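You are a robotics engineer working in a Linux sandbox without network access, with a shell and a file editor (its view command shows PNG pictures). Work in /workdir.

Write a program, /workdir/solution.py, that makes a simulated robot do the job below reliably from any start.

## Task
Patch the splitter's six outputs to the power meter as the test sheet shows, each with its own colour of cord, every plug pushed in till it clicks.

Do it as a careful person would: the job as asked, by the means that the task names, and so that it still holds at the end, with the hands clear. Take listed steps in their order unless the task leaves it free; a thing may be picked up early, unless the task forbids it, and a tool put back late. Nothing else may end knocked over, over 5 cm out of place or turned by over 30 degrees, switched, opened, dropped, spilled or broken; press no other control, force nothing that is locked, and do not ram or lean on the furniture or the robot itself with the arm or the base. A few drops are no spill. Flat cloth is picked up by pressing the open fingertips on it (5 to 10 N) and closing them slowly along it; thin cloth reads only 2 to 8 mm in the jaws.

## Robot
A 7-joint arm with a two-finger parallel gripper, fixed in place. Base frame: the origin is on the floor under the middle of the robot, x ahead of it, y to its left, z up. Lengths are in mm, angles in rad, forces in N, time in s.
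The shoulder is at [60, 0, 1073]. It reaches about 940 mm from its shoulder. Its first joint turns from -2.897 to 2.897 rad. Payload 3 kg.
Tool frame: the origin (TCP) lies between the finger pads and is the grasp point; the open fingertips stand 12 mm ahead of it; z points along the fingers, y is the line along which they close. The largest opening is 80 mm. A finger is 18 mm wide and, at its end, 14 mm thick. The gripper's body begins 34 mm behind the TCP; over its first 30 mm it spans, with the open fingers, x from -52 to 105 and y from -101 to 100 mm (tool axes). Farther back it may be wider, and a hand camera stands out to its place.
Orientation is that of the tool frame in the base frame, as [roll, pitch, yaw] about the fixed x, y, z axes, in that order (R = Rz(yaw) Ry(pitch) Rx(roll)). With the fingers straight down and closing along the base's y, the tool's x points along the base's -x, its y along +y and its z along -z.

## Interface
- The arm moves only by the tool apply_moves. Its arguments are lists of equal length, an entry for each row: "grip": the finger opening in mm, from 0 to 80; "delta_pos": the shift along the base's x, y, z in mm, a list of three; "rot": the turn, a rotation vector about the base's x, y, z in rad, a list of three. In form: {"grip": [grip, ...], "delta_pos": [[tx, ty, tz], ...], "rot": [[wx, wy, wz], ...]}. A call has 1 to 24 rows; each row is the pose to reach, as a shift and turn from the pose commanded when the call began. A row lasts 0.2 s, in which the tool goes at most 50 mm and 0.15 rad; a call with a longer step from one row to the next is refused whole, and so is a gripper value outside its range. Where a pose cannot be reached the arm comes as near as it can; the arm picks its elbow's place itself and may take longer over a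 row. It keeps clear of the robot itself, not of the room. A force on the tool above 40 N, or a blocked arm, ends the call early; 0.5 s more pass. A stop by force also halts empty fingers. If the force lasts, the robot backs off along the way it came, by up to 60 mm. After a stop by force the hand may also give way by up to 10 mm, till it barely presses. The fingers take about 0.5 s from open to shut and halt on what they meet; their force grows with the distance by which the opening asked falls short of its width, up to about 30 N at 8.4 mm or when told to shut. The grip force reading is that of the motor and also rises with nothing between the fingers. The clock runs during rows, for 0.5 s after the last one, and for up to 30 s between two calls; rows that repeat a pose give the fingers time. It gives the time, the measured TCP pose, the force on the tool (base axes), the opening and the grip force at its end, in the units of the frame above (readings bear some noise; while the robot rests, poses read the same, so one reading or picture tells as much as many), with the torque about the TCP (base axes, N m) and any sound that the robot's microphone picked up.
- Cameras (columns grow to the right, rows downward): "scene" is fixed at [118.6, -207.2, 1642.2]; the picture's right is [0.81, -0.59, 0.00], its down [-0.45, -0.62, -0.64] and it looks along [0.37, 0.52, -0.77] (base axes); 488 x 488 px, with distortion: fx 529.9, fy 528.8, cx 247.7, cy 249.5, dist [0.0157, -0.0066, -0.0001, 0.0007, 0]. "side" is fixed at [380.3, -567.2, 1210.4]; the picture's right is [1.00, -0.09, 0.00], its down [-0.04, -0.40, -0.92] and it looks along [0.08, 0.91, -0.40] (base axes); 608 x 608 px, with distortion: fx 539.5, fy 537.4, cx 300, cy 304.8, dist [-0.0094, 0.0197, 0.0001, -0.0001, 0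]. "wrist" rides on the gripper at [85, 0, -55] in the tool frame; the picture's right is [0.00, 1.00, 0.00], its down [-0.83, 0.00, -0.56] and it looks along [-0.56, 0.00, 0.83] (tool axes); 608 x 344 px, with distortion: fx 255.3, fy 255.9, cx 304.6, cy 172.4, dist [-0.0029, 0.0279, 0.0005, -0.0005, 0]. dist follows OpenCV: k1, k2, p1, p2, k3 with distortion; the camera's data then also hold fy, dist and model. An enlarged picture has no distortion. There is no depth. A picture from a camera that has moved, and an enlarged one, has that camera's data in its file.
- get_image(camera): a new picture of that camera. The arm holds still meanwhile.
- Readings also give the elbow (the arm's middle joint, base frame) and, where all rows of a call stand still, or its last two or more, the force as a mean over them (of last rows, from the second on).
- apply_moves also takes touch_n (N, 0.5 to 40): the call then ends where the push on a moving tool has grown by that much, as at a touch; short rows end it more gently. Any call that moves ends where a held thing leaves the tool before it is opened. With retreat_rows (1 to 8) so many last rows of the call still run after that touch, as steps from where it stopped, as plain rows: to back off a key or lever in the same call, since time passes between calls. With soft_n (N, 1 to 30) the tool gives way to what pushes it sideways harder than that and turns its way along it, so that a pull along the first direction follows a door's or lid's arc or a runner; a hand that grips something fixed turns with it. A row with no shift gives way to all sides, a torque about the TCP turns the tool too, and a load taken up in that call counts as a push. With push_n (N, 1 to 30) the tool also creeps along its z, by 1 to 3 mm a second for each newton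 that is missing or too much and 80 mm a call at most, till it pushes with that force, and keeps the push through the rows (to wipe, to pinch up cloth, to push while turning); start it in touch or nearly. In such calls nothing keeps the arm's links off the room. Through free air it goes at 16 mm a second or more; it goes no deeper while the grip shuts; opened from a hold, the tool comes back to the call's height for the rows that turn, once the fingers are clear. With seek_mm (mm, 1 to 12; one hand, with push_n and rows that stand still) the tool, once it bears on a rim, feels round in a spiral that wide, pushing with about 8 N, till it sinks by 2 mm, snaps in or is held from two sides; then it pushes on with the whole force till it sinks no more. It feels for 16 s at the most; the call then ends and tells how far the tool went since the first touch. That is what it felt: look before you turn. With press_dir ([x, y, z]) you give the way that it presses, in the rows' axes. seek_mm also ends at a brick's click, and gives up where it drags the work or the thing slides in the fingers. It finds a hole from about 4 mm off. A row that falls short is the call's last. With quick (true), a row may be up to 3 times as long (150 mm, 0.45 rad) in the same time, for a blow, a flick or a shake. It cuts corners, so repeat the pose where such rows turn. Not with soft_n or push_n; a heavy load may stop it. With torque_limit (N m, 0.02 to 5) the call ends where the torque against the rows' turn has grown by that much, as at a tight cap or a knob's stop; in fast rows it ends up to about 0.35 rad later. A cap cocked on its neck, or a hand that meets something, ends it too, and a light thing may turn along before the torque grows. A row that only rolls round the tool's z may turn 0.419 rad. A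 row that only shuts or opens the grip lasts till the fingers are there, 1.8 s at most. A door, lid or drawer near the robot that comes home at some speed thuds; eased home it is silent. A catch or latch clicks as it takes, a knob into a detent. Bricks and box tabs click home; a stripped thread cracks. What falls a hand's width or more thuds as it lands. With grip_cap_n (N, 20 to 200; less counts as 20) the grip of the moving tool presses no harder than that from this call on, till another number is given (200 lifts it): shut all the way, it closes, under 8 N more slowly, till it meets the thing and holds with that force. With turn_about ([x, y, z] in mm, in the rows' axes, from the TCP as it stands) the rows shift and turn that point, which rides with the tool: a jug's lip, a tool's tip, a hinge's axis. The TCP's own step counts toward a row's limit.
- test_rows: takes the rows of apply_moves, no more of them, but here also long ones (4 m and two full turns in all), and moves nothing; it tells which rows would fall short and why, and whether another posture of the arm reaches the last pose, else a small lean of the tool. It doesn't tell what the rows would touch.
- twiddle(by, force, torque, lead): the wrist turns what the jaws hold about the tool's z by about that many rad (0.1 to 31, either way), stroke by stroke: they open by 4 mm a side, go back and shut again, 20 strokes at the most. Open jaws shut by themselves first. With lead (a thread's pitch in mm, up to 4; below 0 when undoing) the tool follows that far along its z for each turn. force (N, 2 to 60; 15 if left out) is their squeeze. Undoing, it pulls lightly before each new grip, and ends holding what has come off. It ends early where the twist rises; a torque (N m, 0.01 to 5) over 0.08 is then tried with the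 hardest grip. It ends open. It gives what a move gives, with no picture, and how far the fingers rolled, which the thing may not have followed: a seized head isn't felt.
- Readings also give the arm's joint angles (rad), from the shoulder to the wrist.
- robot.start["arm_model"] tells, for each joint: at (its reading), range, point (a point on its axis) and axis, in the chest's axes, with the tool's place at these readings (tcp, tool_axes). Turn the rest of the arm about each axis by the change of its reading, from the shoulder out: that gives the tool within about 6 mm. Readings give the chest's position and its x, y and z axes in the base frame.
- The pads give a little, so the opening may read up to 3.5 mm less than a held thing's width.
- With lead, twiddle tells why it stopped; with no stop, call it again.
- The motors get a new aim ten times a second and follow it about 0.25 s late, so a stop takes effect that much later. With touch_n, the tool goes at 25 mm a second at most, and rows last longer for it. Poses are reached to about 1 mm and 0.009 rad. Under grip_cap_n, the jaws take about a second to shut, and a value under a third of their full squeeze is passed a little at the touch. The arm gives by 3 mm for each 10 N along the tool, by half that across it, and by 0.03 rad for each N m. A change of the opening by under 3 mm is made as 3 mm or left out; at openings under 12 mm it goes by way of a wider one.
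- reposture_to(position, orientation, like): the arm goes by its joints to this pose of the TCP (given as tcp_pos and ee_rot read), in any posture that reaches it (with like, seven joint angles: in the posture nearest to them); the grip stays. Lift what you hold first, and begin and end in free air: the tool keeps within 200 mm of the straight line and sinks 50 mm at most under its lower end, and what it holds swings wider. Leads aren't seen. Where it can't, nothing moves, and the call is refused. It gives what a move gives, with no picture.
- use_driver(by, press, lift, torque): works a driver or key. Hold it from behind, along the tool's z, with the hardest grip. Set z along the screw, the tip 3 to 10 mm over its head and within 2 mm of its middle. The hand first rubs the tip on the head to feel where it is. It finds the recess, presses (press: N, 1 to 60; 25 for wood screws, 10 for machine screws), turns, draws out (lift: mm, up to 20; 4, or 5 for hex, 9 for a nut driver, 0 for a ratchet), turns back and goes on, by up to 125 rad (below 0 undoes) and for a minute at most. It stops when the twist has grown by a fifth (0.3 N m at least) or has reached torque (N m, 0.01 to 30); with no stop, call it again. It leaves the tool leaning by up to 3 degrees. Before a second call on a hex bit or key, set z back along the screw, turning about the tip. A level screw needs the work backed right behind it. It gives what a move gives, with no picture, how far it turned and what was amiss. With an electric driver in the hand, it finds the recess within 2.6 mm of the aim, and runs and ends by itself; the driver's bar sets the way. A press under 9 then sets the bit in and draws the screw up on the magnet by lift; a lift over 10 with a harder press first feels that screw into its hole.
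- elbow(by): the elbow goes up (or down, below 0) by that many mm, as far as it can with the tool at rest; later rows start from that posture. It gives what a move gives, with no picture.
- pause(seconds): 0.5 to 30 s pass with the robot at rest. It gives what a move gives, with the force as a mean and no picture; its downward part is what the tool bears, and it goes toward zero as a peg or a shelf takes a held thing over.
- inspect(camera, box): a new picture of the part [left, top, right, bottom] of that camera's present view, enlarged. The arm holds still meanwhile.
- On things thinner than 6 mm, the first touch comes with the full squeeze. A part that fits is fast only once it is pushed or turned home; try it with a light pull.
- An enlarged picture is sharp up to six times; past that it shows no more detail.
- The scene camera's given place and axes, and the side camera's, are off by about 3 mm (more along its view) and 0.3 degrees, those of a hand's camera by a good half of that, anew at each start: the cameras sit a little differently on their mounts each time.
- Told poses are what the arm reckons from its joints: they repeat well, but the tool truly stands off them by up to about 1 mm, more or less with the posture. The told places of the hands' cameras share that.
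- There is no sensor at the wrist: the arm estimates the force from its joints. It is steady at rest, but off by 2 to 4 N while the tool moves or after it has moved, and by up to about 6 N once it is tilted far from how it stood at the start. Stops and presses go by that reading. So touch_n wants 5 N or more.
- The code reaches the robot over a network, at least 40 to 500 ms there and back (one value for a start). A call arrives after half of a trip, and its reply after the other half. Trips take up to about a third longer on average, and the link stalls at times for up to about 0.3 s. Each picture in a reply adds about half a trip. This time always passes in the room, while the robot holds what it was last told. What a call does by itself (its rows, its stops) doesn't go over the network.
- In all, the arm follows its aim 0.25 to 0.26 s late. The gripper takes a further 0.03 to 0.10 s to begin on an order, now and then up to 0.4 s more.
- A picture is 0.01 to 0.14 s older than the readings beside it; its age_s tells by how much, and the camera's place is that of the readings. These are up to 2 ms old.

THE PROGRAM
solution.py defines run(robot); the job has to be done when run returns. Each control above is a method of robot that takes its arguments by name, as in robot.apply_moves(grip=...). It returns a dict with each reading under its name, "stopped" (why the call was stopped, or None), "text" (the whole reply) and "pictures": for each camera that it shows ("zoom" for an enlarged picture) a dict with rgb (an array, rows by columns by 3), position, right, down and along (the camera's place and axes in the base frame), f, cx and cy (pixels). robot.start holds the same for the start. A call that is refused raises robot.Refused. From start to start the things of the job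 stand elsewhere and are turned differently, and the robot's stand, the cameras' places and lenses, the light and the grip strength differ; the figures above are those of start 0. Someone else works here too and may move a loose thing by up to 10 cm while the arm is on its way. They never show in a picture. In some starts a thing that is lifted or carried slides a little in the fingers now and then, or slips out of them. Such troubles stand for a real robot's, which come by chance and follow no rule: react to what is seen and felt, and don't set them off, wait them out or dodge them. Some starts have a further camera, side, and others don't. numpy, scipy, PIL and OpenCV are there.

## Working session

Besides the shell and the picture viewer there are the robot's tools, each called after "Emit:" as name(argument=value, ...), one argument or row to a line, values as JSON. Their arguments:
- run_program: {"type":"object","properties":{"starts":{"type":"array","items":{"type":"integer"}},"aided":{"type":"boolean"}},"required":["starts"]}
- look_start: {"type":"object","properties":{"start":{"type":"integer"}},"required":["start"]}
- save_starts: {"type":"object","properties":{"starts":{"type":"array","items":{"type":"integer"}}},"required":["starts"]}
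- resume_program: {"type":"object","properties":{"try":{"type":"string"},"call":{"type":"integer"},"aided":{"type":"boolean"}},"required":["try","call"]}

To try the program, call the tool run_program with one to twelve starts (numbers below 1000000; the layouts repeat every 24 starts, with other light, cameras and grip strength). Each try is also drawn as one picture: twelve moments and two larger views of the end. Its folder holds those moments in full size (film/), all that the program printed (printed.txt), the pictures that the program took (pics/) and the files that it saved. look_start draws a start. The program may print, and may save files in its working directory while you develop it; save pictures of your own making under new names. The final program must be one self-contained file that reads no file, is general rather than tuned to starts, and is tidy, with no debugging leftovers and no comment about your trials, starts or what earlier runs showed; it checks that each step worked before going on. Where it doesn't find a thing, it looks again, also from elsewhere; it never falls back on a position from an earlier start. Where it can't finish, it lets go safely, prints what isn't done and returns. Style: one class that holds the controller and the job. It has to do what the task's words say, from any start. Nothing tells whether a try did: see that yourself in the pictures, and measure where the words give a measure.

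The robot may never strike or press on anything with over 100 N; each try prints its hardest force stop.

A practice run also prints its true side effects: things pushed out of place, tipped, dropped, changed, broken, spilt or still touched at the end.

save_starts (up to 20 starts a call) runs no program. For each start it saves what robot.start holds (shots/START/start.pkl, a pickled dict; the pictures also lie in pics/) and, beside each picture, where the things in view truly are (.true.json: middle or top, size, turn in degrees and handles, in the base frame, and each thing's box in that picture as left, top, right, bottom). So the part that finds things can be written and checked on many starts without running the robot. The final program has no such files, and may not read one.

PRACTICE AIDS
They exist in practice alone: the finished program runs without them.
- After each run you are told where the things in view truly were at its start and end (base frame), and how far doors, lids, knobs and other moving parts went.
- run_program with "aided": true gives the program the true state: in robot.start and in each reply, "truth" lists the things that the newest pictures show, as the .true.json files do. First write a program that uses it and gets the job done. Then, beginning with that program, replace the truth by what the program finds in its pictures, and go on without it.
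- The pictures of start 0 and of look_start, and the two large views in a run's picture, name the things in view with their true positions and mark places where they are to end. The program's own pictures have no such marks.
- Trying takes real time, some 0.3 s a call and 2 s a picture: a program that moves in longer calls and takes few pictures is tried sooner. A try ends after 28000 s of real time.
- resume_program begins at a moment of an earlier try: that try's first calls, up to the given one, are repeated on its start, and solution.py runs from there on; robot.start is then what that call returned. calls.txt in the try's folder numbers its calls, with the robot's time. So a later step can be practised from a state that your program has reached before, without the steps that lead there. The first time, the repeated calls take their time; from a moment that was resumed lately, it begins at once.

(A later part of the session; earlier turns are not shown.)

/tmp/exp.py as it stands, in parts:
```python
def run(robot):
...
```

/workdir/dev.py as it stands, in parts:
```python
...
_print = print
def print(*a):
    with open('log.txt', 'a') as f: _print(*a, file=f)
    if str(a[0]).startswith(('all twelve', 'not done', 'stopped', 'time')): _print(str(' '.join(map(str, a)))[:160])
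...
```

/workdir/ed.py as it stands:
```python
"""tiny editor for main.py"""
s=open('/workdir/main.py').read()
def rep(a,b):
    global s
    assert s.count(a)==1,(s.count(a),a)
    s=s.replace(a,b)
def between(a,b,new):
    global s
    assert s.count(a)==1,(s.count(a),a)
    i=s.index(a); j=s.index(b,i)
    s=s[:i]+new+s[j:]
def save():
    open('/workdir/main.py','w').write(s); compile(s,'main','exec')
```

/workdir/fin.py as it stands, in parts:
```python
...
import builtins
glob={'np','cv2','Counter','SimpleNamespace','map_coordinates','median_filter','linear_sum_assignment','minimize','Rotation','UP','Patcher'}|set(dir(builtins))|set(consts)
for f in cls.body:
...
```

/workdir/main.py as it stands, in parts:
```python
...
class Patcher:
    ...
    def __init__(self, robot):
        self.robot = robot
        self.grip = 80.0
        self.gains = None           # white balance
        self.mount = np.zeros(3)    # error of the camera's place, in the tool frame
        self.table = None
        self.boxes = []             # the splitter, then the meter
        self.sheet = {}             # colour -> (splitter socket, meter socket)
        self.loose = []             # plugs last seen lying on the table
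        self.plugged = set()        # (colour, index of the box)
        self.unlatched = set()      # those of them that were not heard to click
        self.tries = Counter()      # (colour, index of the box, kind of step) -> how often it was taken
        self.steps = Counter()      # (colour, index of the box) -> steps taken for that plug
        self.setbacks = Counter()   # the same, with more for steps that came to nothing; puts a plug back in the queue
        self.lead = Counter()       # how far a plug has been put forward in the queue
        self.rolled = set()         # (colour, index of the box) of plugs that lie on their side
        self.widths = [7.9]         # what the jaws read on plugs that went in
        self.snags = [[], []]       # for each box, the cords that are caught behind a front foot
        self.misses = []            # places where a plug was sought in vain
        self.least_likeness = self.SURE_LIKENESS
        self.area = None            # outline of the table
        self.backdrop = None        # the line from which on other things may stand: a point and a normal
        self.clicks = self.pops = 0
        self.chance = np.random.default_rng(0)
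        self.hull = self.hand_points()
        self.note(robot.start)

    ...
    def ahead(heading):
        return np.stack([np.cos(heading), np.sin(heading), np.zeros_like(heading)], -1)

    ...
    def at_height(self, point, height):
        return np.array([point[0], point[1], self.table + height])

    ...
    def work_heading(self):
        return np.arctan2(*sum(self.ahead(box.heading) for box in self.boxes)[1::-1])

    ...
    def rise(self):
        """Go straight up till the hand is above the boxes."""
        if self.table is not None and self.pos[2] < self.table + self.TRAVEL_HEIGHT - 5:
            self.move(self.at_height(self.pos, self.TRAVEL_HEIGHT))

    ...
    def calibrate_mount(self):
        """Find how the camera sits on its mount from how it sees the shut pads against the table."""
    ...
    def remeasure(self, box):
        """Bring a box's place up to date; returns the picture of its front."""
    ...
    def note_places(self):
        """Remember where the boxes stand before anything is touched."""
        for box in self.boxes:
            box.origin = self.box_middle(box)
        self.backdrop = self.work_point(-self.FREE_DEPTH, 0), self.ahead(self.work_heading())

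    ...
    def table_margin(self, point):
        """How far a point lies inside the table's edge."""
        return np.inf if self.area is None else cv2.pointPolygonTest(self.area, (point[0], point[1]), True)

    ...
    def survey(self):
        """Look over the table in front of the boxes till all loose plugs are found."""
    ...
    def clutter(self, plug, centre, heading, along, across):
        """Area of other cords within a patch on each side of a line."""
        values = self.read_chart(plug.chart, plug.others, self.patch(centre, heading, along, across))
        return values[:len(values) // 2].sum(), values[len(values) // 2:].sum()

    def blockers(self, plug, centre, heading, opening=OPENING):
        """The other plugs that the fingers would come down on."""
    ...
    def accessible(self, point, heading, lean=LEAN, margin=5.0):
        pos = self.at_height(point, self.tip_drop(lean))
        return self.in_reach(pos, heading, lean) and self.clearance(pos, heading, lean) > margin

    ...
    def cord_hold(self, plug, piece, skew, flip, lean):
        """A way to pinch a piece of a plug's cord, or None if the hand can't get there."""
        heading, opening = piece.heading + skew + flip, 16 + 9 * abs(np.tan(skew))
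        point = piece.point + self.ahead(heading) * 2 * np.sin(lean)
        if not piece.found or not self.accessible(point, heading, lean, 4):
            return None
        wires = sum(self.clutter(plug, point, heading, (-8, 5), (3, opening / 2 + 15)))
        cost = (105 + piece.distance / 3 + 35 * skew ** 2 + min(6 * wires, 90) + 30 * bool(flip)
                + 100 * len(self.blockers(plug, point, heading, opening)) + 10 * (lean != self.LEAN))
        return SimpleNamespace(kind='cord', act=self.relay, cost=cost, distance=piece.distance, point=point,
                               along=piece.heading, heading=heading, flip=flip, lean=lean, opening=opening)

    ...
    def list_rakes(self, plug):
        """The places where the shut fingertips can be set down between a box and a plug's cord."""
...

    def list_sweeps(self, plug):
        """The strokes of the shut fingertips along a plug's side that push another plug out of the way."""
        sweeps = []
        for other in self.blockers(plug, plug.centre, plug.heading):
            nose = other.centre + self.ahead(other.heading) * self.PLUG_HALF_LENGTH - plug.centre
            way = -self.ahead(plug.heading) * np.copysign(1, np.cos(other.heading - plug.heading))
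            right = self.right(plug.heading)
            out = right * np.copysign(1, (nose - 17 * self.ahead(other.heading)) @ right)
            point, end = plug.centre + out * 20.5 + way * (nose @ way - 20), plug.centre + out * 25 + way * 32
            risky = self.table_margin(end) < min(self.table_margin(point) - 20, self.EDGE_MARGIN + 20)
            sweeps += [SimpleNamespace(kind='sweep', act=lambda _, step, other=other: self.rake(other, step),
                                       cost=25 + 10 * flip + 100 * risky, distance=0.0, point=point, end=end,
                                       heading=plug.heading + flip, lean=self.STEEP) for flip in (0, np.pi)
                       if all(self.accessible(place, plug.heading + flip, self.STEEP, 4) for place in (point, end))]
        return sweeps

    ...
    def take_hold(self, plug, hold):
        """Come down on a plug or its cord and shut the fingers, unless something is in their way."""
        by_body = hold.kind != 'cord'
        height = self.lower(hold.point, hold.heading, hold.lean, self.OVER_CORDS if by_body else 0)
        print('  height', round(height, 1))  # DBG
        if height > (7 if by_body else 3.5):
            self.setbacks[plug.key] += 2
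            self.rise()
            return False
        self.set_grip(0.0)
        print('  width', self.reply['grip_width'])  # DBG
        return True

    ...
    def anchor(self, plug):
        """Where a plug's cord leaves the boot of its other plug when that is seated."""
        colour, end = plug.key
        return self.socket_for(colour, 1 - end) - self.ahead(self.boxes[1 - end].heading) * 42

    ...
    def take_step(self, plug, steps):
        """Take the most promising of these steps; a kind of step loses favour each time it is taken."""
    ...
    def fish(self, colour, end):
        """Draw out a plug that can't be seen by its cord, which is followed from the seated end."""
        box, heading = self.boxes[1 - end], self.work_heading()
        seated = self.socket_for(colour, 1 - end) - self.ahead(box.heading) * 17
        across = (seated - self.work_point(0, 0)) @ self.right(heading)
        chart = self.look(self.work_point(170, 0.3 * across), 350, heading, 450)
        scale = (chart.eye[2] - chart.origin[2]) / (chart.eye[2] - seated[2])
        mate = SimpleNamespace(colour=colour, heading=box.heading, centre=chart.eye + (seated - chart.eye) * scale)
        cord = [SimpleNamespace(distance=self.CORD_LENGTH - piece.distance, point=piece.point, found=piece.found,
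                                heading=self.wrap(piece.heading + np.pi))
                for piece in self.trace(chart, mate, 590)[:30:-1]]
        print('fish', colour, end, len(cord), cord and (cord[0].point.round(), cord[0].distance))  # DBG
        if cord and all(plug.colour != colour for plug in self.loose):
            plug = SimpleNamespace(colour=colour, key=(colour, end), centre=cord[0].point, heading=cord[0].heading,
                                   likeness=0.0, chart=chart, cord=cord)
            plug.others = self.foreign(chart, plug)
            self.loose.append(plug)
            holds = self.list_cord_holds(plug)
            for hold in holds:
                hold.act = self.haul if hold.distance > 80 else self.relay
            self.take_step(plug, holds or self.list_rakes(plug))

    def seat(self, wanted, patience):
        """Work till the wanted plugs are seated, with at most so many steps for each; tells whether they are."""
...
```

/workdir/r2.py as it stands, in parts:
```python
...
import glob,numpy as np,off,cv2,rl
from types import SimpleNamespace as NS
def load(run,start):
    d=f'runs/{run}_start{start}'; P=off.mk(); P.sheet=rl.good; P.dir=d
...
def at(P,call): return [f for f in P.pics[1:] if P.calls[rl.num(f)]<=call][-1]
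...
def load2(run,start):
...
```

View /workdir/v/a.png

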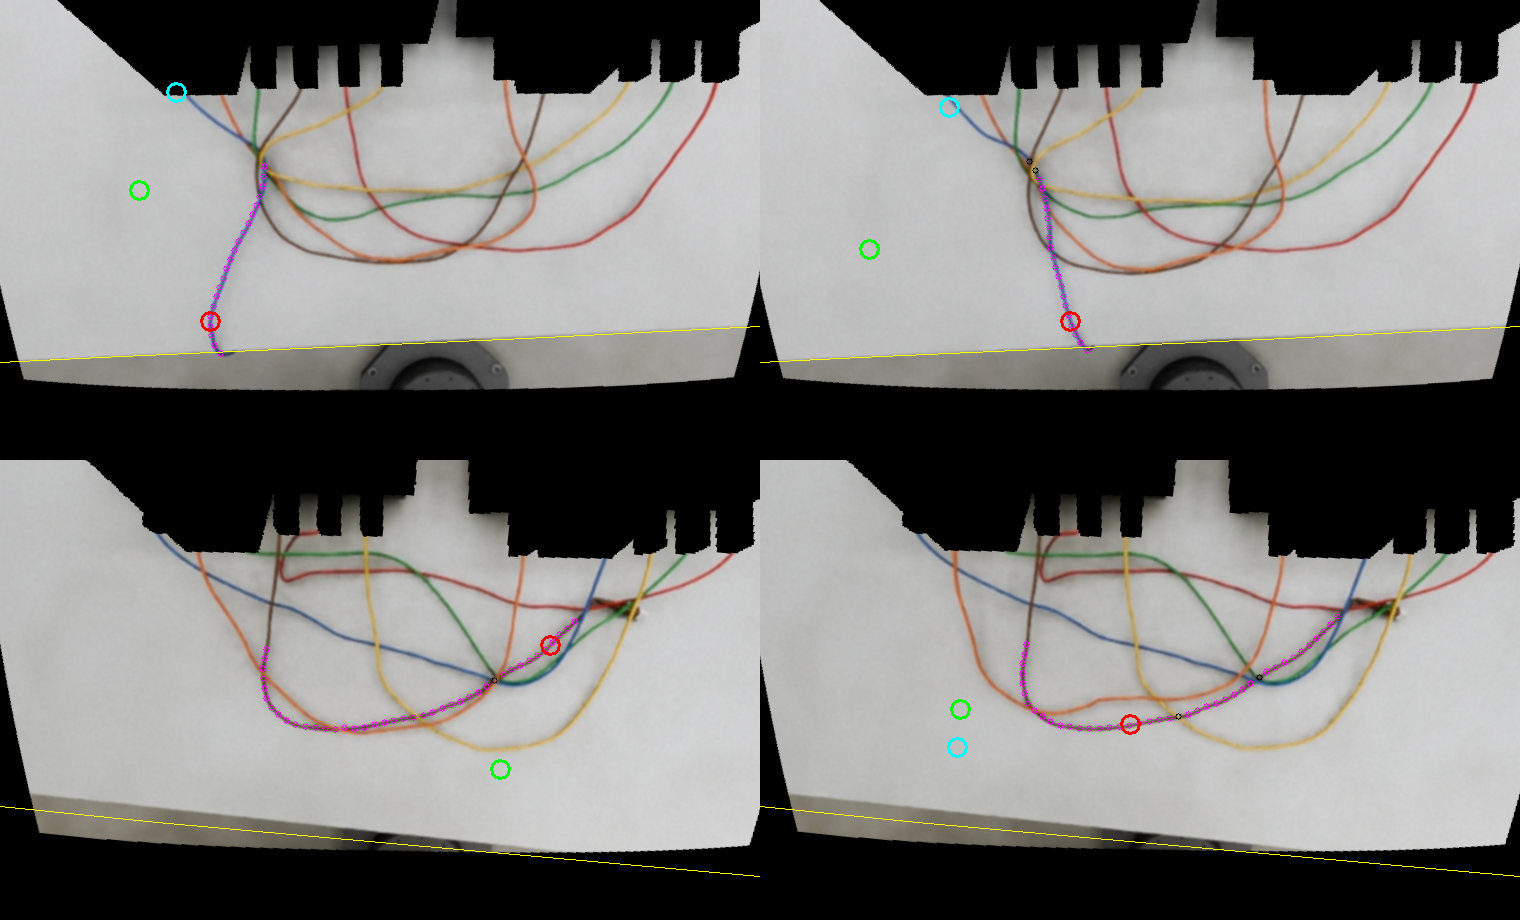

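```bash
cd /workdir; cat > /tmp/x.py <<'EOF'
from ed import *
rep('''        cost = (105 + piece.distance / 3 + 35 * skew ** 2 + min(6 * wires, 90) + 30 * bool(flip)
                + 100 * len(self.blockers(plug, point, heading, opening)) + 10 * (lean != self.LEAN))
''', '''        repeats = sum(np.linalg.norm(point - place) < 25 for place in self.pinches)
        cost = (105 + piece.distance / 3 + 35 * skew ** 2 + min(5 * wires, 80) + wires + 30 * bool(flip) + 45 * repeats
                + 100 * len(self.blockers(plug, point, heading, opening)) + 10 * (lean != self.LEAN))
''')
rep('''        by_body = hold.kind != 'cord'
''', '''        by_body = hold.kind != 'cord'
        if not by_body:
            self.pinches.append(hold.point)
''')
rep('''        self.least_likeness = self.SURE_LIKENESS
        self.area''', '''        self.pinches = []           # places where a cord was gone for
        self.least_likeness = self.SURE_LIKENESS
        self.area''')
save()
EOF
PYTHONPATH=/workdir python3 /tmp/x.py
cat > mk2.py <<'EOF'
import sys,subprocess,os,r2,numpy as np
start=int(sys.argv[1]); P=r2.load2('085',start)
pre=f'''def run(robot):
    P = Patcher(robot); P.table = 740.; P.gains = np.array({P.gains.round(4).tolist()})
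    P.boxes = [SimpleNamespace(centre=np.array(c), heading=h) for (c, h) in {[(b.centre.round(1).tolist(),round(float(b.heading),4)) for b in P.boxes]}]
    P.sheet = {P.sheet}; P.note_places(); P.rise(); P.calibrate_mount()
    for b in P.boxes: P.remeasure(b)
    P.table = np.mean([b.centre[2] for b in P.boxes]) - 42; P.note_places()
'''
open('/tmp/exp.py','w').write(pre+''.join('    '+l for l in open(sys.argv[2])))
subprocess.run(['python3','dev.py','/tmp/exp.py'],env={**os.environ,'CAP':sys.argv[3]})
EOF
cat > x1.txt <<'EOF'
P.plugged = {('red', 0), ('blue', 0)}
P.survey()
_print(P.seat({('blue', 1)}, 16)); P.rise()
EOF
python3 mk2.py 273 x1.txt 1100; sed -n '185,196p' runs/085_start273/calls.txt
```

```text
185 354.5 s apply_moves
186 355.9 s apply_moves
187 356.0 s get_image
188 358.5 s apply_moves
189 358.6 s test_rows
190 362.2 s apply_moves
191 363.9 s apply_moves
192 365.7 s apply_moves
193 366.7 s apply_moves
194 367.7 s apply_moves
195 368.7 s apply_moves
196 370.1 s apply_moves
```

Emit:
resume_program(
  try="085_start273",
  call=190,
)

```text
start 273: the program ran to its end; ended at 893 s after 270 calls; force stops 0; side effects: none; picture: runs/086_start273/film.png
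truly, at the start (base frame, mm): blue patch cord middle [385.0, 372.0, 743.0]; blue plug middle [231.0, 625.0, 744.0], turned 34.0 degrees; blue plug middle [540.0, 118.0, 744.0], turned -148.0 degrees; orange patch cord middle [423.0, 386.0, 742.0]; orange plug middle [195.0, 577.0, 744.0], turned 49.0 degrees; orange plug middle [654.0, 199.0, 744.0], turned -130.0 degrees; green patch cord middle [402.0, 566.0, 742.0]; green plug middle [197.0, 783.0, 744.0], turned 43.0 degrees; green plug middle [606.0, 348.0, 744.0], turned -137.0 degrees; brown patch cord middle [334.0, 494.0, 742.0]; brown plug middle [120.0, 701.0, 745.0], turned 45.0 degrees; brown plug middle [549.0, 289.0, 745.0], turned -134.0 degrees; red patch cord middle [484.0, 455.0, 742.0]; red plug middle [278.0, 671.0, 744.0], turned 44.0 degrees; red plug middle [690.0, 239.0, 744.0], turned -136.0 degrees; yellow patch cord middle [262.0, 527.0, 742.0]
truly, at the end (base frame, mm): blue patch cord middle [112.0, 564.0, 685.0]; blue plug middle [268.0, 727.0, 781.0], turned -47.0 degrees; blue plug middle [60.0, 505.0, 448.0], turned 104.0 degrees; orange patch cord middle [355.0, 327.0, 742.0]; orange plug middle [144.0, 515.0, 744.0], turned 17.0 degrees; orange plug middle [626.0, 209.0, 744.0], turned -110.0 degrees; green patch cord middle [316.0, 457.0, 742.0]; green plug middle [163.0, 671.0, 744.0], turned 54.0 degrees; green plug middle [490.0, 341.0, 744.0], turned -74.0 degrees; brown patch cord middle [263.0, 420.0, 742.0]; brown plug middle [119.0, 665.0, 745.0], turned 22.0 degrees; brown plug middle [503.0, 285.0, 744.0], turned -98.0 degrees; red patch cord middle [391.0, 393.0, 749.0]; red plug middle [375.0, 618.0, 782.0], turned -47.0 degrees; red plug middle [606.0, 232.0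, 744.0], turned -127.0 degrees; yellow patch cord middle [210.0, 468.0, 742.0]
False
```

```bash
cd /workdir; grep -v "seated\|remeas" runs/086_start273/log.txt | cut -c1-220
```

```text
pads [ 47.9  77.7 257.2] mount [-0.8  -1.73  0.42]
table 739.8
survey 413 missing 1 [('yellow', 105, 729, 112, 0.95, 177), ('green', 167, 668, 141, 0.93, 177), ('brown', 126, 658, 111, 0.93, 142), ('orange', 147, 506, 103, 0.88, 48), ('red', 604, 231, -38, 0.99, 174), ('brown', 502,
survey 453 missing 1 [('yellow', 105, 728, 112, 0.96, 176), ('green', 166, 667, 142, 0.93, 176), ('brown', 126, 658, 108, 0.91, 141), ('orange', 147, 506, 102, 0.89, 48), ('red', 604, 231, -38, 0.99, 174), ('brown', 502,
check 0 []
fish blue 1 32 (array([ 68., 522., 743.]), 290.0)
461 handle blue 1 [ 67.9 521.8] -99 0.0 tries 3 direct False crossed False cord 160 {'cord': 213}
  haul to [260. 694. 990.] pull 33
  relay d 325.0 cost 213 at [ 82. 552.] -123 skew 0 lean 27 to [257. 553.] -123 cord
  haul to [238. 720. 975.] pull 9
  relay d 340.0 cost 223 at [ 90. 565.] -152 skew -20 lean 27 to [116. 709.] -152 cord
      @ 491 None stopped in row 11: the force on the tool changed by as much as was ask [-0.0, -1.0, 2.0]
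  height 1.3
  width 0.4
  hauled [ 0. -0.  0.] 0.0 [ 1.4 -2.8  1.5]
  hauled [ 1. -1.  0.] 0.0 [ 2.3 -0.3  1.3]
not there blue [ 34. 394. 744.] 0.0
survey 573 missing 1 [('yellow', 101, 736, 109, 0.96, 179), ('brown', 120, 663, 112, 0.93, 141), ('green', 167, 668, 142, 0.91, 177), ('red', 605, 232, -37, 0.98, 174), ('brown', 501, 285, -7, 0.97, 139), ('green', 488, 
check 0 []
fish blue 1 33 (array([ 18., 572., 744.]), 285.0)
581 handle blue 1 [ 18.4 572.4] -105 0.0 tries 7 direct True crossed False cord 165 {'cord': 243}
  haul to [260. 695. 996.] pull 50
  relay d 320.0 cost 243 at [ 39. 598.] -141 skew 0 lean 27 to [237. 576.] -141 cord
      @ 599 None stopped in row 10: the force on the tool changed by as much as was ask [0.0, -2.0, 2.0]
  height 3.3
  width 0.0
  hauled [ 0.  0. -0.] 0.0 [ 0.3 -2.7  1.1]
  hauled [ 0. -0.  0.] 0.0 [ 1.2 -1.3 -1.2]
642 handle blue 1 [  4.4 573.2] -39 0.82 tries 8 direct False crossed True cord 210 {'body': 70, 'cord': 219}
  relay d -3.0 cost 70 at [  7. 571.] 141 skew -180 lean 27 to [-73. 754.] 192 body
  height 3.7
  width 0.0
not there blue [-76. 753. 744.] 0.0
survey 721 missing 1 [('yellow', 101, 736, 109, 0.96, 179), ('brown', 120, 664, 112, 0.94, 141), ('green', 166, 669, 141, 0.9, 177), ('red', 605, 231, -37, 0.99, 174), ('brown', 501, 285, -8, 0.98, 139), ('green', 487, 3
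check 0 []
fish blue 1 33 (array([ 18., 570., 744.]), 285.0)
730 handle blue 1 [ 18.4 570.1] -113 0.0 tries 12 direct True crossed False cord 165 {'cord': 288}
  haul to [259. 697. 956.] pull -15
  relay d 360.0 cost 288 at [ 74. 616.] -156 skew 0 lean 27 to [197. 620.] -156 cord
      @ 749 None stopped in row 11: the force on the tool changed by as much as was ask [1.0, -2.0, 2.0]
  height 2.8
  width 0.0
  hauled [-0.  1.  0.] 0.0 [-0.6 -2.   0.3]
  hauled [-0. -0.  0.] 0.0 [ 2.2 -1.  -1.5]
not there blue [-134.  527.  744.] 0.0
survey 828 missing 1 [('yellow', 101, 736, 108, 0.96, 179), ('brown', 119, 663, 112, 0.93, 140), ('green', 167, 668, 141, 0.91, 177), ('red', 605, 231, -37, 0.99, 174), ('brown', 501, 284, -8, 0.98, 139), ('green', 488, 
check 0 []
fish blue 1 32 (array([ 29., 561., 744.]), 290.0)
836 handle blue 1 [ 29.3 560.5] -119 0.0 tries 16 direct True crossed False cord 160 {'cord': 343}
  haul to [257. 701. 916.] pull -82
  haul to [258. 700. 926.] pull -66
  haul to [260. 695. 991.] pull 39
  relay d 325.0 cost 362 at [ 52. 586.] -118 skew 20 lean 27 to [237. 576.] -118 cord
  haul to [258. 700. 926.] pull -66
  relay d 390.0 cost 362 at [108. 620.] 48 skew -160 lean 27 to [219. 640.] 48 cord
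      @ 866 None stopped in row 12: the force on the tool changed by as much as was ask [2.0, 0.0, 4.0]
  height 0.8
  width 0.5
  hauled [ 1.  0. -0.] 0.5 [-0.4 -1.   2.2]
  hauled [-0. -0. -0.] 0.5 [1.8 0.1 3.3]
```

View /workdir/runs/086_start273/film.png

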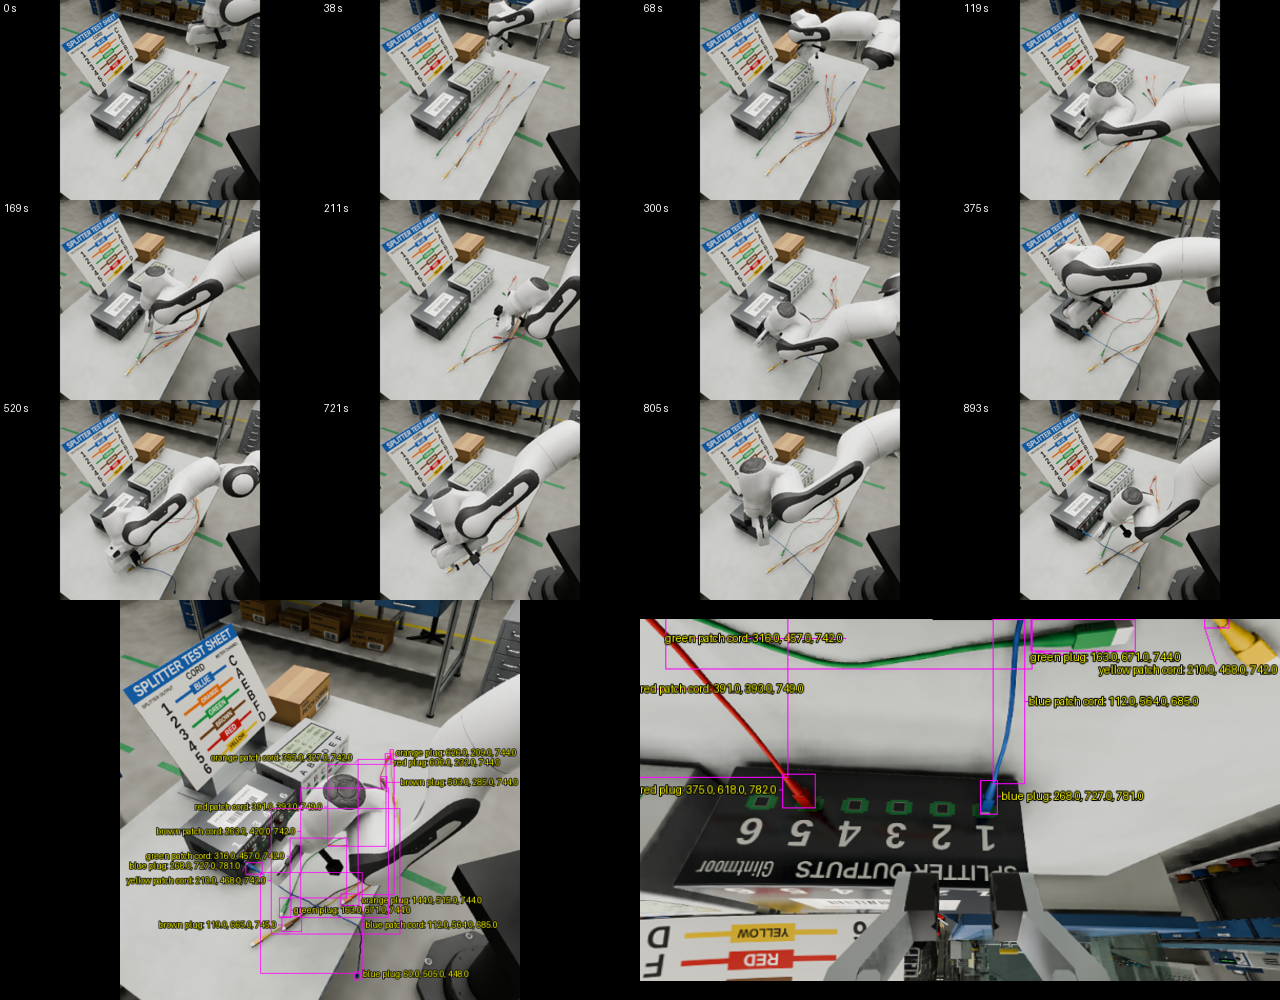

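```bash
cd /workdir; ls -l --time-style=full-iso runs/086_start273 | cut -c30-; awk '$2>455 && $2<670' runs/086_start273/calls.txt | awk '{printf "%s:%d:%s ", $1,$2,substr($4,1,3)} END{print ""}' | sed 's/:app//g' | fold -w 250; grep -h -B1 -A1 " cord$" runs/0[678]*/log.txt | grep -c relay; grep -h -A3 " cord$" runs/0[678]*/log.txt | grep "width" | sort | uniq -c | sort -k3 -n | head -20
```

```text
576 1970-01-01 00:00:00.000000000 +0000 calls.txt
096 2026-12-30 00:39:39.950031236 +0000 film
256 1970-01-01 00:00:00.000000000 +0000 film.png
988 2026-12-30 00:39:01.075576789 +0000 log.txt
288 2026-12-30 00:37:46.215559485 +0000 pics
  6 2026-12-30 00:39:15.669169588 +0000 printed.txt
182 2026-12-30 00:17:17.505974614 +0000 solution.py
251:455 252:456:get 253:458 254:458:get 255:461 256:461:get 257:467 258:470 259:470:tes 260:473 261:476:rep 262:479 263:479:tes 264:481 265:482:tes 266:487 267:488 268:491 269:492 270:495 271:501 272:507 273:512 274:517 275:520 276:521 277:522 278:52
6 279:529 280:529:get 281:531 282:532:get 283:535 284:535:get 285:538 286:538:get 287:541 288:541:get 289:544 290:545:get 291:550 292:550:get 293:552 294:552:get 295:555 296:555:get 297:558 298:558:get 299:561 300:561:get 301:563 302:563:get 303:566 
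304:566:get 305:570 306:570:get 307:573 308:573:get 309:575 310:576:get 311:578 312:578:get 313:581 314:581:get 315:586 316:589 317:590:tes 318:595 319:596 320:598 321:600 322:603 323:610 324:616 325:621 326:627 327:630 328:631 329:632 330:636 331:63
9 332:639:get 333:642 334:642:get 335:646 336:648 337:648:tes 338:650 339:651 340:653 341:655 342:658 343:660 344:664 345:668 
92
     21   width 0.0
      1   width 0.2
      1   width 0.3
      4   width 0.4
      6   width 0.5
      1   width 0.6
      4   width 0.7
      3   width 0.8
      1   width 0.9
      3   width 1.0
      7   width 1.1
      3   width 1.2
      1   width 1.3
      6   width 1.4
      2   width 1.5
      5   width 1.6
      3   width 1.9
      1   width 2.0
      1   width 2.3
      1   width 2.5
```

```bash
cd /workdir; cat > /tmp/x.py <<'EOF'
from ed import *
rep('''    def list_sweeps(self, plug):''', '''    def list_trawls(self, plug):
        """The long strokes that make a seated cord run round the shut fingertips till its end is back on the table."""
        trawls = []
        for piece in [piece for piece in plug.cord if piece.found and self.table_margin(piece.point) > 45][:16:5]:
            for angle, span in product(np.radians((100, -100, 112, -112)), (500, 440)):
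                end = self.at_height(self.anchor(plug) + self.ahead(self.work_heading() + angle) * span, 0)
                way, length = np.arctan2(*(end - piece.point)[1::-1]), np.linalg.norm(end - piece.point)
                point = piece.point - self.ahead(way) * 30
                cost = sum(self.clutter(plug, point, way, (-12, length), (0, 12))) / 10 + (500 - span) / 3
                if abs(np.sin(way - piece.heading)) > 0.5 and self.table_margin(end) > 90:
                    trawls += [SimpleNamespace(kind='trawl', act=self.rake, cost=cost + extra, distance=piece.distance,
                                               point=point, end=end, heading=way + flip, lean=lean)
                               for flip, lean, extra in ((np.pi, self.RAKE_LEAN, 0), (0, self.STEEP, 15))
                               if all(self.accessible(place, way + flip, lean) for place in (point, end))]
        return trawls

    def list_sweeps(self, plug):''')
rep('''from types import SimpleNamespace
''', '''from itertools import product
from types import SimpleNamespace
''')
rep('''            self.take_step(plug, holds or self.list_rakes(plug))
''', '''            trawls = self.list_trawls(plug) if self.table_margin(plug.centre) < 30 else []
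            self.take_step(plug, trawls + holds or self.list_rakes(plug))
''')
rep('''        wires = sum(self.clutter(plug, point, heading, (-8, 5), (3, opening / 2 + 15)))
''', '''        if not sum(self.clutter(plug, point, heading, (-8, 5), (3, opening / 2 + 24))):
            opening += 14
        wires = sum(self.clutter(plug, point, heading, (-8, 5), (3, opening / 2 + 15)))
''')
save()
EOF
PYTHONPATH=/workdir python3 /tmp/x.py; sed -i "s/'Counter',/'Counter','product',/" fin.py; cat > _a.py <<'EOF'
import r2,rl,cv2,off,numpy as np,time
P=r2.load2('085',273); P.plugged={(c,e) for c in P.sheet for e in (0,1)}-{('blue',1)}
for c in (640,826):
    v=off.see(P,r2.at(P,c)); P.aim_at=lambda *a: v; P.loose=[]; got={}
    P.take_step=lambda plug,steps: got.update(plug=plug,steps=steps)
    t=time.time(); P.fish('blue',1); print(round(time.time()-t,1))
    for s in sorted(got['steps'],key=lambda s:s.cost)[:6]: print(s.kind,round(s.cost),s.distance,s.point.round(),getattr(s,'end',s.point).round(),round(np.degrees(s.heading)),round(np.degrees(s.lean)))
EOF
python3 _a.py; cat > x1.txt <<'EOF'
P.plugged = {('red', 0), ('blue', 0)}
P.survey()
P.fish('blue', 1)
_print(P.seat({('blue', 1)}, 10)); P.rise()
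EOF
python3 mk2.py 273 x1.txt 760
```

```text
fish blue 1 42 (array([ 71., 518., 744.]), 240.0)
1.8
cord 197 275.0 [ 87. 547. 744.] [ 87. 547. 744.] -140 27
cord 198 280.0 [ 91. 550. 744.] [ 91. 550. 744.] -146 27
cord 200 285.0 [ 95. 553. 744.] [ 95. 553. 744.] -150 27
cord 201 275.0 [ 88. 547. 744.] [ 88. 547. 744.] -120 27
cord 201 275.0 [ 87. 547. 744.] [ 87. 547. 744.] -160 27
cord 202 290.0 [100. 555. 744.] [100. 555. 744.] -153 27
fish blue 1 42 (array([145., 441., 744.]), 240.0)
1.7
cord 197 275.0 [155. 473. 744.] [155. 473. 744.] -117 27
cord 198 280.0 [157. 478. 744.] [157. 478. 744.] -120 27
cord 200 285.0 [160. 482. 744.] [160. 482. 744.] -122 27
cord 201 275.0 [155. 473. 744.] [155. 473. 744.] -137 27
cord 202 290.0 [163. 486. 744.] [163. 486. 744.] -123 27
cord 203 280.0 [157. 478. 744.] [157. 478. 744.] -140 27
```

Emit:
resume_program(
  try="085_start273",
  call=190,
)

```text
start 273: the program ran to its end; ended at 714 s after 188 calls; force stops 1, the hardest at 40 N; side effects: none; picture: runs/087_start273/film.png
truly, at the start (base frame, mm): blue patch cord middle [385.0, 372.0, 743.0]; blue plug middle [231.0, 625.0, 744.0], turned 34.0 degrees; blue plug middle [540.0, 118.0, 744.0], turned -148.0 degrees; orange patch cord middle [423.0, 386.0, 742.0]; orange plug middle [195.0, 577.0, 744.0], turned 49.0 degrees; orange plug middle [654.0, 199.0, 744.0], turned -130.0 degrees; green patch cord middle [402.0, 566.0, 742.0]; green plug middle [197.0, 783.0, 744.0], turned 43.0 degrees; green plug middle [606.0, 348.0, 744.0], turned -137.0 degrees; brown patch cord middle [334.0, 494.0, 742.0]; brown plug middle [120.0, 701.0, 745.0], turned 45.0 degrees; brown plug middle [549.0, 289.0, 745.0], turned -134.0 degrees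; red patch cord middle [484.0, 455.0, 742.0]; red plug middle [278.0, 671.0, 744.0], turned 44.0 degrees; red plug middle [690.0, 239.0, 744.0], turned -136.0 degrees; yellow patch cord middle [262.0, 527.0, 742.0]
truly, at the end (base frame, mm): blue patch cord middle [274.0, 341.0, 626.0]; blue plug middle [360.0, 495.0, 747.0], turned -72.0 degrees; blue plug middle [273.0, 308.0, 361.0], turned 80.0 degrees; orange patch cord middle [400.0, 219.0, 733.0]; orange plug middle [271.0, 388.0, 744.0], turned 21.0 degrees; orange plug middle [656.0, 198.0, 744.0], turned -94.0 degrees; green patch cord middle [466.0, 341.0, 742.0]; green plug middle [315.0, 536.0, 744.0], turned 42.0 degrees; green plug middle [550.0, 297.0, 744.0], turned -24.0 degrees; brown patch cord middle [381.0, 227.0, 731.0]; brown plug middle [534.0, 304.0, 747.0], turned -44.0 degrees; brown plug middle [517.0, 218.0, 745.0], turned -72.0 degrees; red patch cord middle [483.0, 387.0, 749.0]; red plug middle [375.0, 618.0, 782.0], turned -46.0 degrees; red plug middle [685.0, 213.0, 744.0], turned -89.0 degrees; yellow patch cord middle [400.0, 255.0, 732.0]
False
```

```bash
cd /workdir; grep -v "seated\|remeas" runs/087_start273/log.txt | cut -c1-220 | head -80; grep -n "trawl\|product" main.py
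```

```text
pads [ 47.9  77.7 257.2] mount [-0.79 -1.73  0.41]
table 739.81
survey 414 missing 1 [('yellow', 105, 729, 112, 0.95, 174), ('brown', 126, 658, 110, 0.93, 138), ('green', 167, 667, 142, 0.93, 174), ('orange', 148, 506, 102, 0.88, 46), ('red', 604, 232, -38, 0.99, 173), ('brown', 501,
fish blue 1 32 (array([ 68., 521., 743.]), 290.0)
417 handle blue 1 [ 68.  521.3] -107 0.0 tries 0 direct True crossed False cord 160 {'trawl': 79, 'cord': 213}
  trawl d 415.0 cost 79 at [125. 632.] stroke 465
      @ 433 None stopped in row 9: the force on the tool changed by as much as was aske [1.0, -2.0, 2.0]
  height 5.1
      @ 441 None stopped in row 7: the force on the tool passed its limit at 40 N (the  [2.0, -2.0, 2.0]
      @ 446 None stopped in row 6: the force on the tool changed by as much as was aske [1.0, -1.0, 3.0]
      @ 447 None stopped in row 1: the force on the tool changed by as much as was aske [-0.0, 2.0, 4.0]
not there blue [248. 374. 743.] 0.0
survey 497 missing 1 [('green', 168, 666, 142, 0.93, 174), ('red', 604, 232, -37, 0.98, 174), ('brown', 501, 284, -9, 0.97, 138), ('green', 488, 339, 19, 0.97, 167), ('yellow', 411, 277, -2, 0.97, 69), ('yellow', 276, 57
check 0 []
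fish blue 1 40 (array([147., 432., 743.]), 250.0)
506 handle blue 1 [147.5 432.3] -105 0.0 tries 4 direct False crossed False cord 200 {'trawl': 114, 'cord': 213}
  trawl d 335.0 cost 114 at [158. 522.] stroke 376
      @ 522 None stopped in row 11: the force on the tool changed by as much as was ask [0.0, -2.0, 2.0]
  height 1.3
      @ 532 None stopped in row 14: the force on the tool changed by as much as was ask [0.0, 0.0, 0.0]
      @ 534 None stopped in row 1: the force on the tool changed by as much as was aske [3.0, -1.0, 1.0]
not there blue [311. 340. 744.] 0.0
survey 588 missing 1 [('green', 195, 642, 136, 0.93, 176), ('red', 607, 232, -39, 0.99, 175), ('brown', 502, 276, 6, 0.97, 132), ('green', 492, 334, 40, 0.95, 167), ('yellow', 411, 255, 16, 0.97, 54), ('brown', 362, 447,
check 0 []
fish blue 1 38 (array([137., 448., 744.]), 260.0)
596 handle blue 1 [136.8 447.8] -105 0.0 tries 8 direct False crossed False cord 190 {'trawl': 128, 'cord': 208}
  trawl d 315.0 cost 128 at [138. 507.] stroke 386
      @ 609 None stopped in row 12: the force on the tool changed by as much as was ask [1.0, -3.0, 1.0]
  height 0.8
      @ 612 None stopped in row 3: the force on the tool changed by as much as was aske [1.0, -0.0, 0.0]
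      @ 614 None stopped in row 1: the force on the tool changed by as much as was aske [0.0, -1.0, -0.0]
      @ 615 None stopped in row 2: the force on the tool changed by as much as was aske [2.0, -2.0, 1.0]
      @ 617 None stopped in row 2: the force on the tool changed by as much as was aske [2.0, -2.0, 2.0]
not there blue [310. 363. 744.] 0.0
survey 670 missing 1 [('green', 195, 643, 137, 0.92, 176), ('red', 607, 232, -38, 0.99, 175), ('brown', 500, 276, 7, 0.97, 132), ('green', 492, 334, 39, 0.96, 167), ('yellow', 411, 255, 16, 0.97, 54), ('brown', 359, 447,
check 0 []
fish blue 1 42 (array([165., 417., 744.]), 240.0)
678 handle blue 1 [164.6 416.6] -105 0.0 tries 12 direct False crossed False cord 210 {'trawl': 162, 'cord': 200}
  trawl d 375.0 cost 162 at [194. 559.] stroke 423
      @ 694 None stopped in row 13: the force on the tool changed by as much as was ask [2.0, -2.0, 0.0]
  height 0.5
7:from itertools import product
1112:    def list_trawls(self, plug):
1114:        trawls = []
1116:            for angle, span in product(np.radians((100, -100, 112, -112)), (500, 440)):
1122:                    trawls += [SimpleNamespace(kind='trawl', act=self.rake, cost=cost + extra, distance=piece.distance,
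1126:        return trawls
1854:            trawls = self.list_trawls(plug) if self.table_margin(plug.centre) < 30 else []
1855:            self.take_step(plug, trawls + holds or self.list_rakes(plug))
```

```bash
cd /workdir; wc -l main.py final_v9.py; diff <(grep -v "# DBG" main.py) final_v9.py | head -400
```

```text
  1923 main.py
  1832 final_v9.py
  3755 total
7d6
< from itertools import product
38d36
<     EDGE_MARGIN = 70.0      # cords that are pushed nearer to the table's edge may slide off
79d76
<         self.pinches = []           # places where a cord was gone for
752,753c749
<         strands = self.tints(rgb)
<         tints = dict(strands)
---
>         tints = self.tints(rgb)
758c754
<         tints['orange'] = tints['orange'] * (1 - dull)
---
>         tints['orange'] *= 1 - dull
760,762c756
<         return SimpleNamespace(origin=origin, eye=view.eye, seen=seen, white=white, tints=tints, strands=strands,
<                                wires=wires,
<                                )
---
>         return SimpleNamespace(origin=origin, eye=view.eye, rgb=rgb, seen=seen, white=white, tints=tints, wires=wires)
891c885
<         tint = np.where(chart.seen, cv2.GaussianBlur(chart.strands[plug.colour], (0, 0), 0.8), 0.1)
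---
>         tint = np.where(chart.seen, cv2.GaussianBlur(chart.tints[plug.colour], (0, 0), 0.8), 0.1)
939c933
<         own = cv2.GaussianBlur(plug.chart.strands[plug.colour], (0, 0), 0.8) > 0.3
---
>         own = cv2.GaussianBlur(plug.chart.tints[plug.colour], (0, 0), 0.8) > 0.3
1015c1009
<         return distance + max(spans, default=0) < self.CORD_SPAN and self.table_margin(point) > self.EDGE_MARGIN
---
>         return distance + max(spans, default=0) < self.CORD_SPAN and self.table_margin(point) > 35
1050,1051d1043
<         if not sum(self.clutter(plug, point, heading, (-8, 5), (3, opening / 2 + 24))):
<             opening += 14
1053,1054c1045
<         repeats = sum(np.linalg.norm(point - place) < 25 for place in self.pinches)
<         cost = (105 + piece.distance / 3 + 35 * skew ** 2 + min(5 * wires, 80) + wires + 30 * bool(flip) + 45 * repeats
---
>         cost = (105 + piece.distance / 3 + 35 * skew ** 2 + min(6 * wires, 90) + 30 * bool(flip)
1102,1117d1092
<     def list_trawls(self, plug):
<         """The long strokes that make a seated cord run round the shut fingertips till its end is back on the table."""
<         trawls = []
<         for piece in [piece for piece in plug.cord if piece.found and self.table_margin(piece.point) > 45][:16:5]:
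<             for angle, span in product(np.radians((100, -100, 112, -112)), (500, 440)):
<                 end = self.at_height(self.anchor(plug) + self.ahead(self.work_heading() + angle) * span, 0)
<                 way, length = np.arctan2(*(end - piece.point)[1::-1]), np.linalg.norm(end - piece.point)
<                 point = piece.point - self.ahead(way) * 30
<                 cost = sum(self.clutter(plug, point, way, (-12, length), (0, 12))) / 10 + (500 - span) / 3
<                 if abs(np.sin(way - piece.heading)) > 0.5 and self.table_margin(end) > 90:
<                     trawls += [SimpleNamespace(kind='trawl', act=self.rake, cost=cost + extra, distance=piece.distance,
<                                                point=point, end=end, heading=way + flip, lean=lean)
<                                for flip, lean, extra in ((np.pi, self.RAKE_LEAN, 0), (0, self.STEEP, 15))
<                                if all(self.accessible(place, way + flip, lean) for place in (point, end))]
<         return trawls
< 
1127d1101
<             risky = self.table_margin(end) < min(self.table_margin(point) - 20, self.EDGE_MARGIN + 20)
1129c1103
<                                        cost=25 + 10 * flip + 100 * risky, distance=0.0, point=point, end=end,
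---
>                                        cost=25 + 10 * flip, distance=0.0, point=point, end=end,
1186,1187d1159
<         if not by_body:
<             self.pinches.append(hold.point)
1205,1206c1177,1178
<     def relay(self, plug, hold, via=()):
<         """Take a plug or its cord and lay it elsewhere, by way of these poses; tells whether the arm could try."""
---
>     def relay(self, plug, hold):
>         """Take a plug or its cord and lay it elsewhere; tells whether the arm could try."""
1213d1184
<         poses = [(*pose, hold.lean) for pose in (*via, (self.at_height(hand, floor + 5), heading))]
1215c1186,1187
<         if not self.come_over(self.at_height(hold.point, floor), hold.heading, hold.lean, poses):
---
>         if not self.come_over(self.at_height(hold.point, floor), hold.heading, hold.lean,
>                               [(self.at_height(hand, floor + 5), heading, hold.lean)]):
1219,1220c1191
<                 for pose in (*via, (self.at_height(hand, self.SKIM_HEIGHT), heading)):
<                     self.convey(*pose)
---
>                 self.convey(self.at_height(hand, self.SKIM_HEIGHT), heading)
1226,1246d1196
<     def anchor(self, plug):
<         """Where a plug's cord leaves the boot of its other plug when that is seated."""
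<         colour, end = plug.key
<         return self.socket_for(colour, 1 - end) - self.ahead(self.boxes[1 - end].heading) * 42
< 
<     def haul(self, plug, hold):
<         """Lift a seated cord so high that its free plug is drawn along all the way; tells whether the arm could try."""
<         facing = self.work_heading()
<         heading = facing + np.clip(self.wrap(hold.heading - facing), -1.3, 1.3)
<         tether = self.TAUT_SPAN - 45 - hold.distance
<         tops = [self.anchor(plug) + tether * (UP * np.cos(tilt) - self.ahead(facing + turn) * np.sin(tilt))
<                 for tilt in np.radians(np.arange(5, 70, 15)) for turn in np.radians(np.arange(-75, 76, 25))]
<         tops = [self.at_height(top, min(top[2] - self.table, hold.distance + 60)) for top in tops]
<         tops = [top for top in tops
<                 if self.in_reach(top, heading, hold.lean) and self.clearance(top, heading, hold.lean) > 15]
<         if not tops:
<             return False
<         top = max(tops, key=lambda top: min(np.linalg.norm(top - plug.centre), hold.distance + 150)
<                   - 0.1 * np.linalg.norm(top - hold.point))
<         return self.relay(plug, hold, [(top, heading)])
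< 
1249c1199,1201
<         for angle in np.radians((108, 104, 112, 100, 117, 96, 123, 130)) * (1 if plug.key[1] else -1):
---
>         colour, end = plug.key
>         anchor = self.socket_for(colour, 1 - end) - self.ahead(self.boxes[1 - end].heading) * 42
>         for angle in np.radians((108, 104, 112, 100, 117, 96, 123, 130)) * (1 if end else -1):
1251c1203
<             hands = [self.anchor(plug) + self.ahead(heading) * (self.TAUT_SPAN - slack) for slack in (60, 0)]
---
>             hands = [anchor + self.ahead(heading) * (self.TAUT_SPAN - slack) for slack in (60, 0)]
1745c1697
<         """Plugs at the table's edge or against a box come first, then those that slack cords would soon cover."""
---
>         """Plugs against a box come first, then those that slack loops of cord would soon cover."""
1750c1702
<                 - 700 * (self.table_margin(plug.centre) < 25) + 1800 * (not self.has_room(*key)))
---
>                 + 1800 * (not self.has_room(*key)))
1813,1817c1765
<             holds = self.list_cord_holds(plug)
<             for hold in holds:
<                 hold.act = self.haul if hold.distance > 80 else self.relay
<             trawls = self.list_trawls(plug) if self.table_margin(plug.centre) < 30 else []
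<             self.take_step(plug, trawls + holds or self.list_rakes(plug))
---
>             self.take_step(plug, self.list_cord_holds(plug) or self.list_rakes(plug))
1841c1789
<                 self.steps[colour, end] += 3
---
>                 self.steps[colour, end] += 5
```

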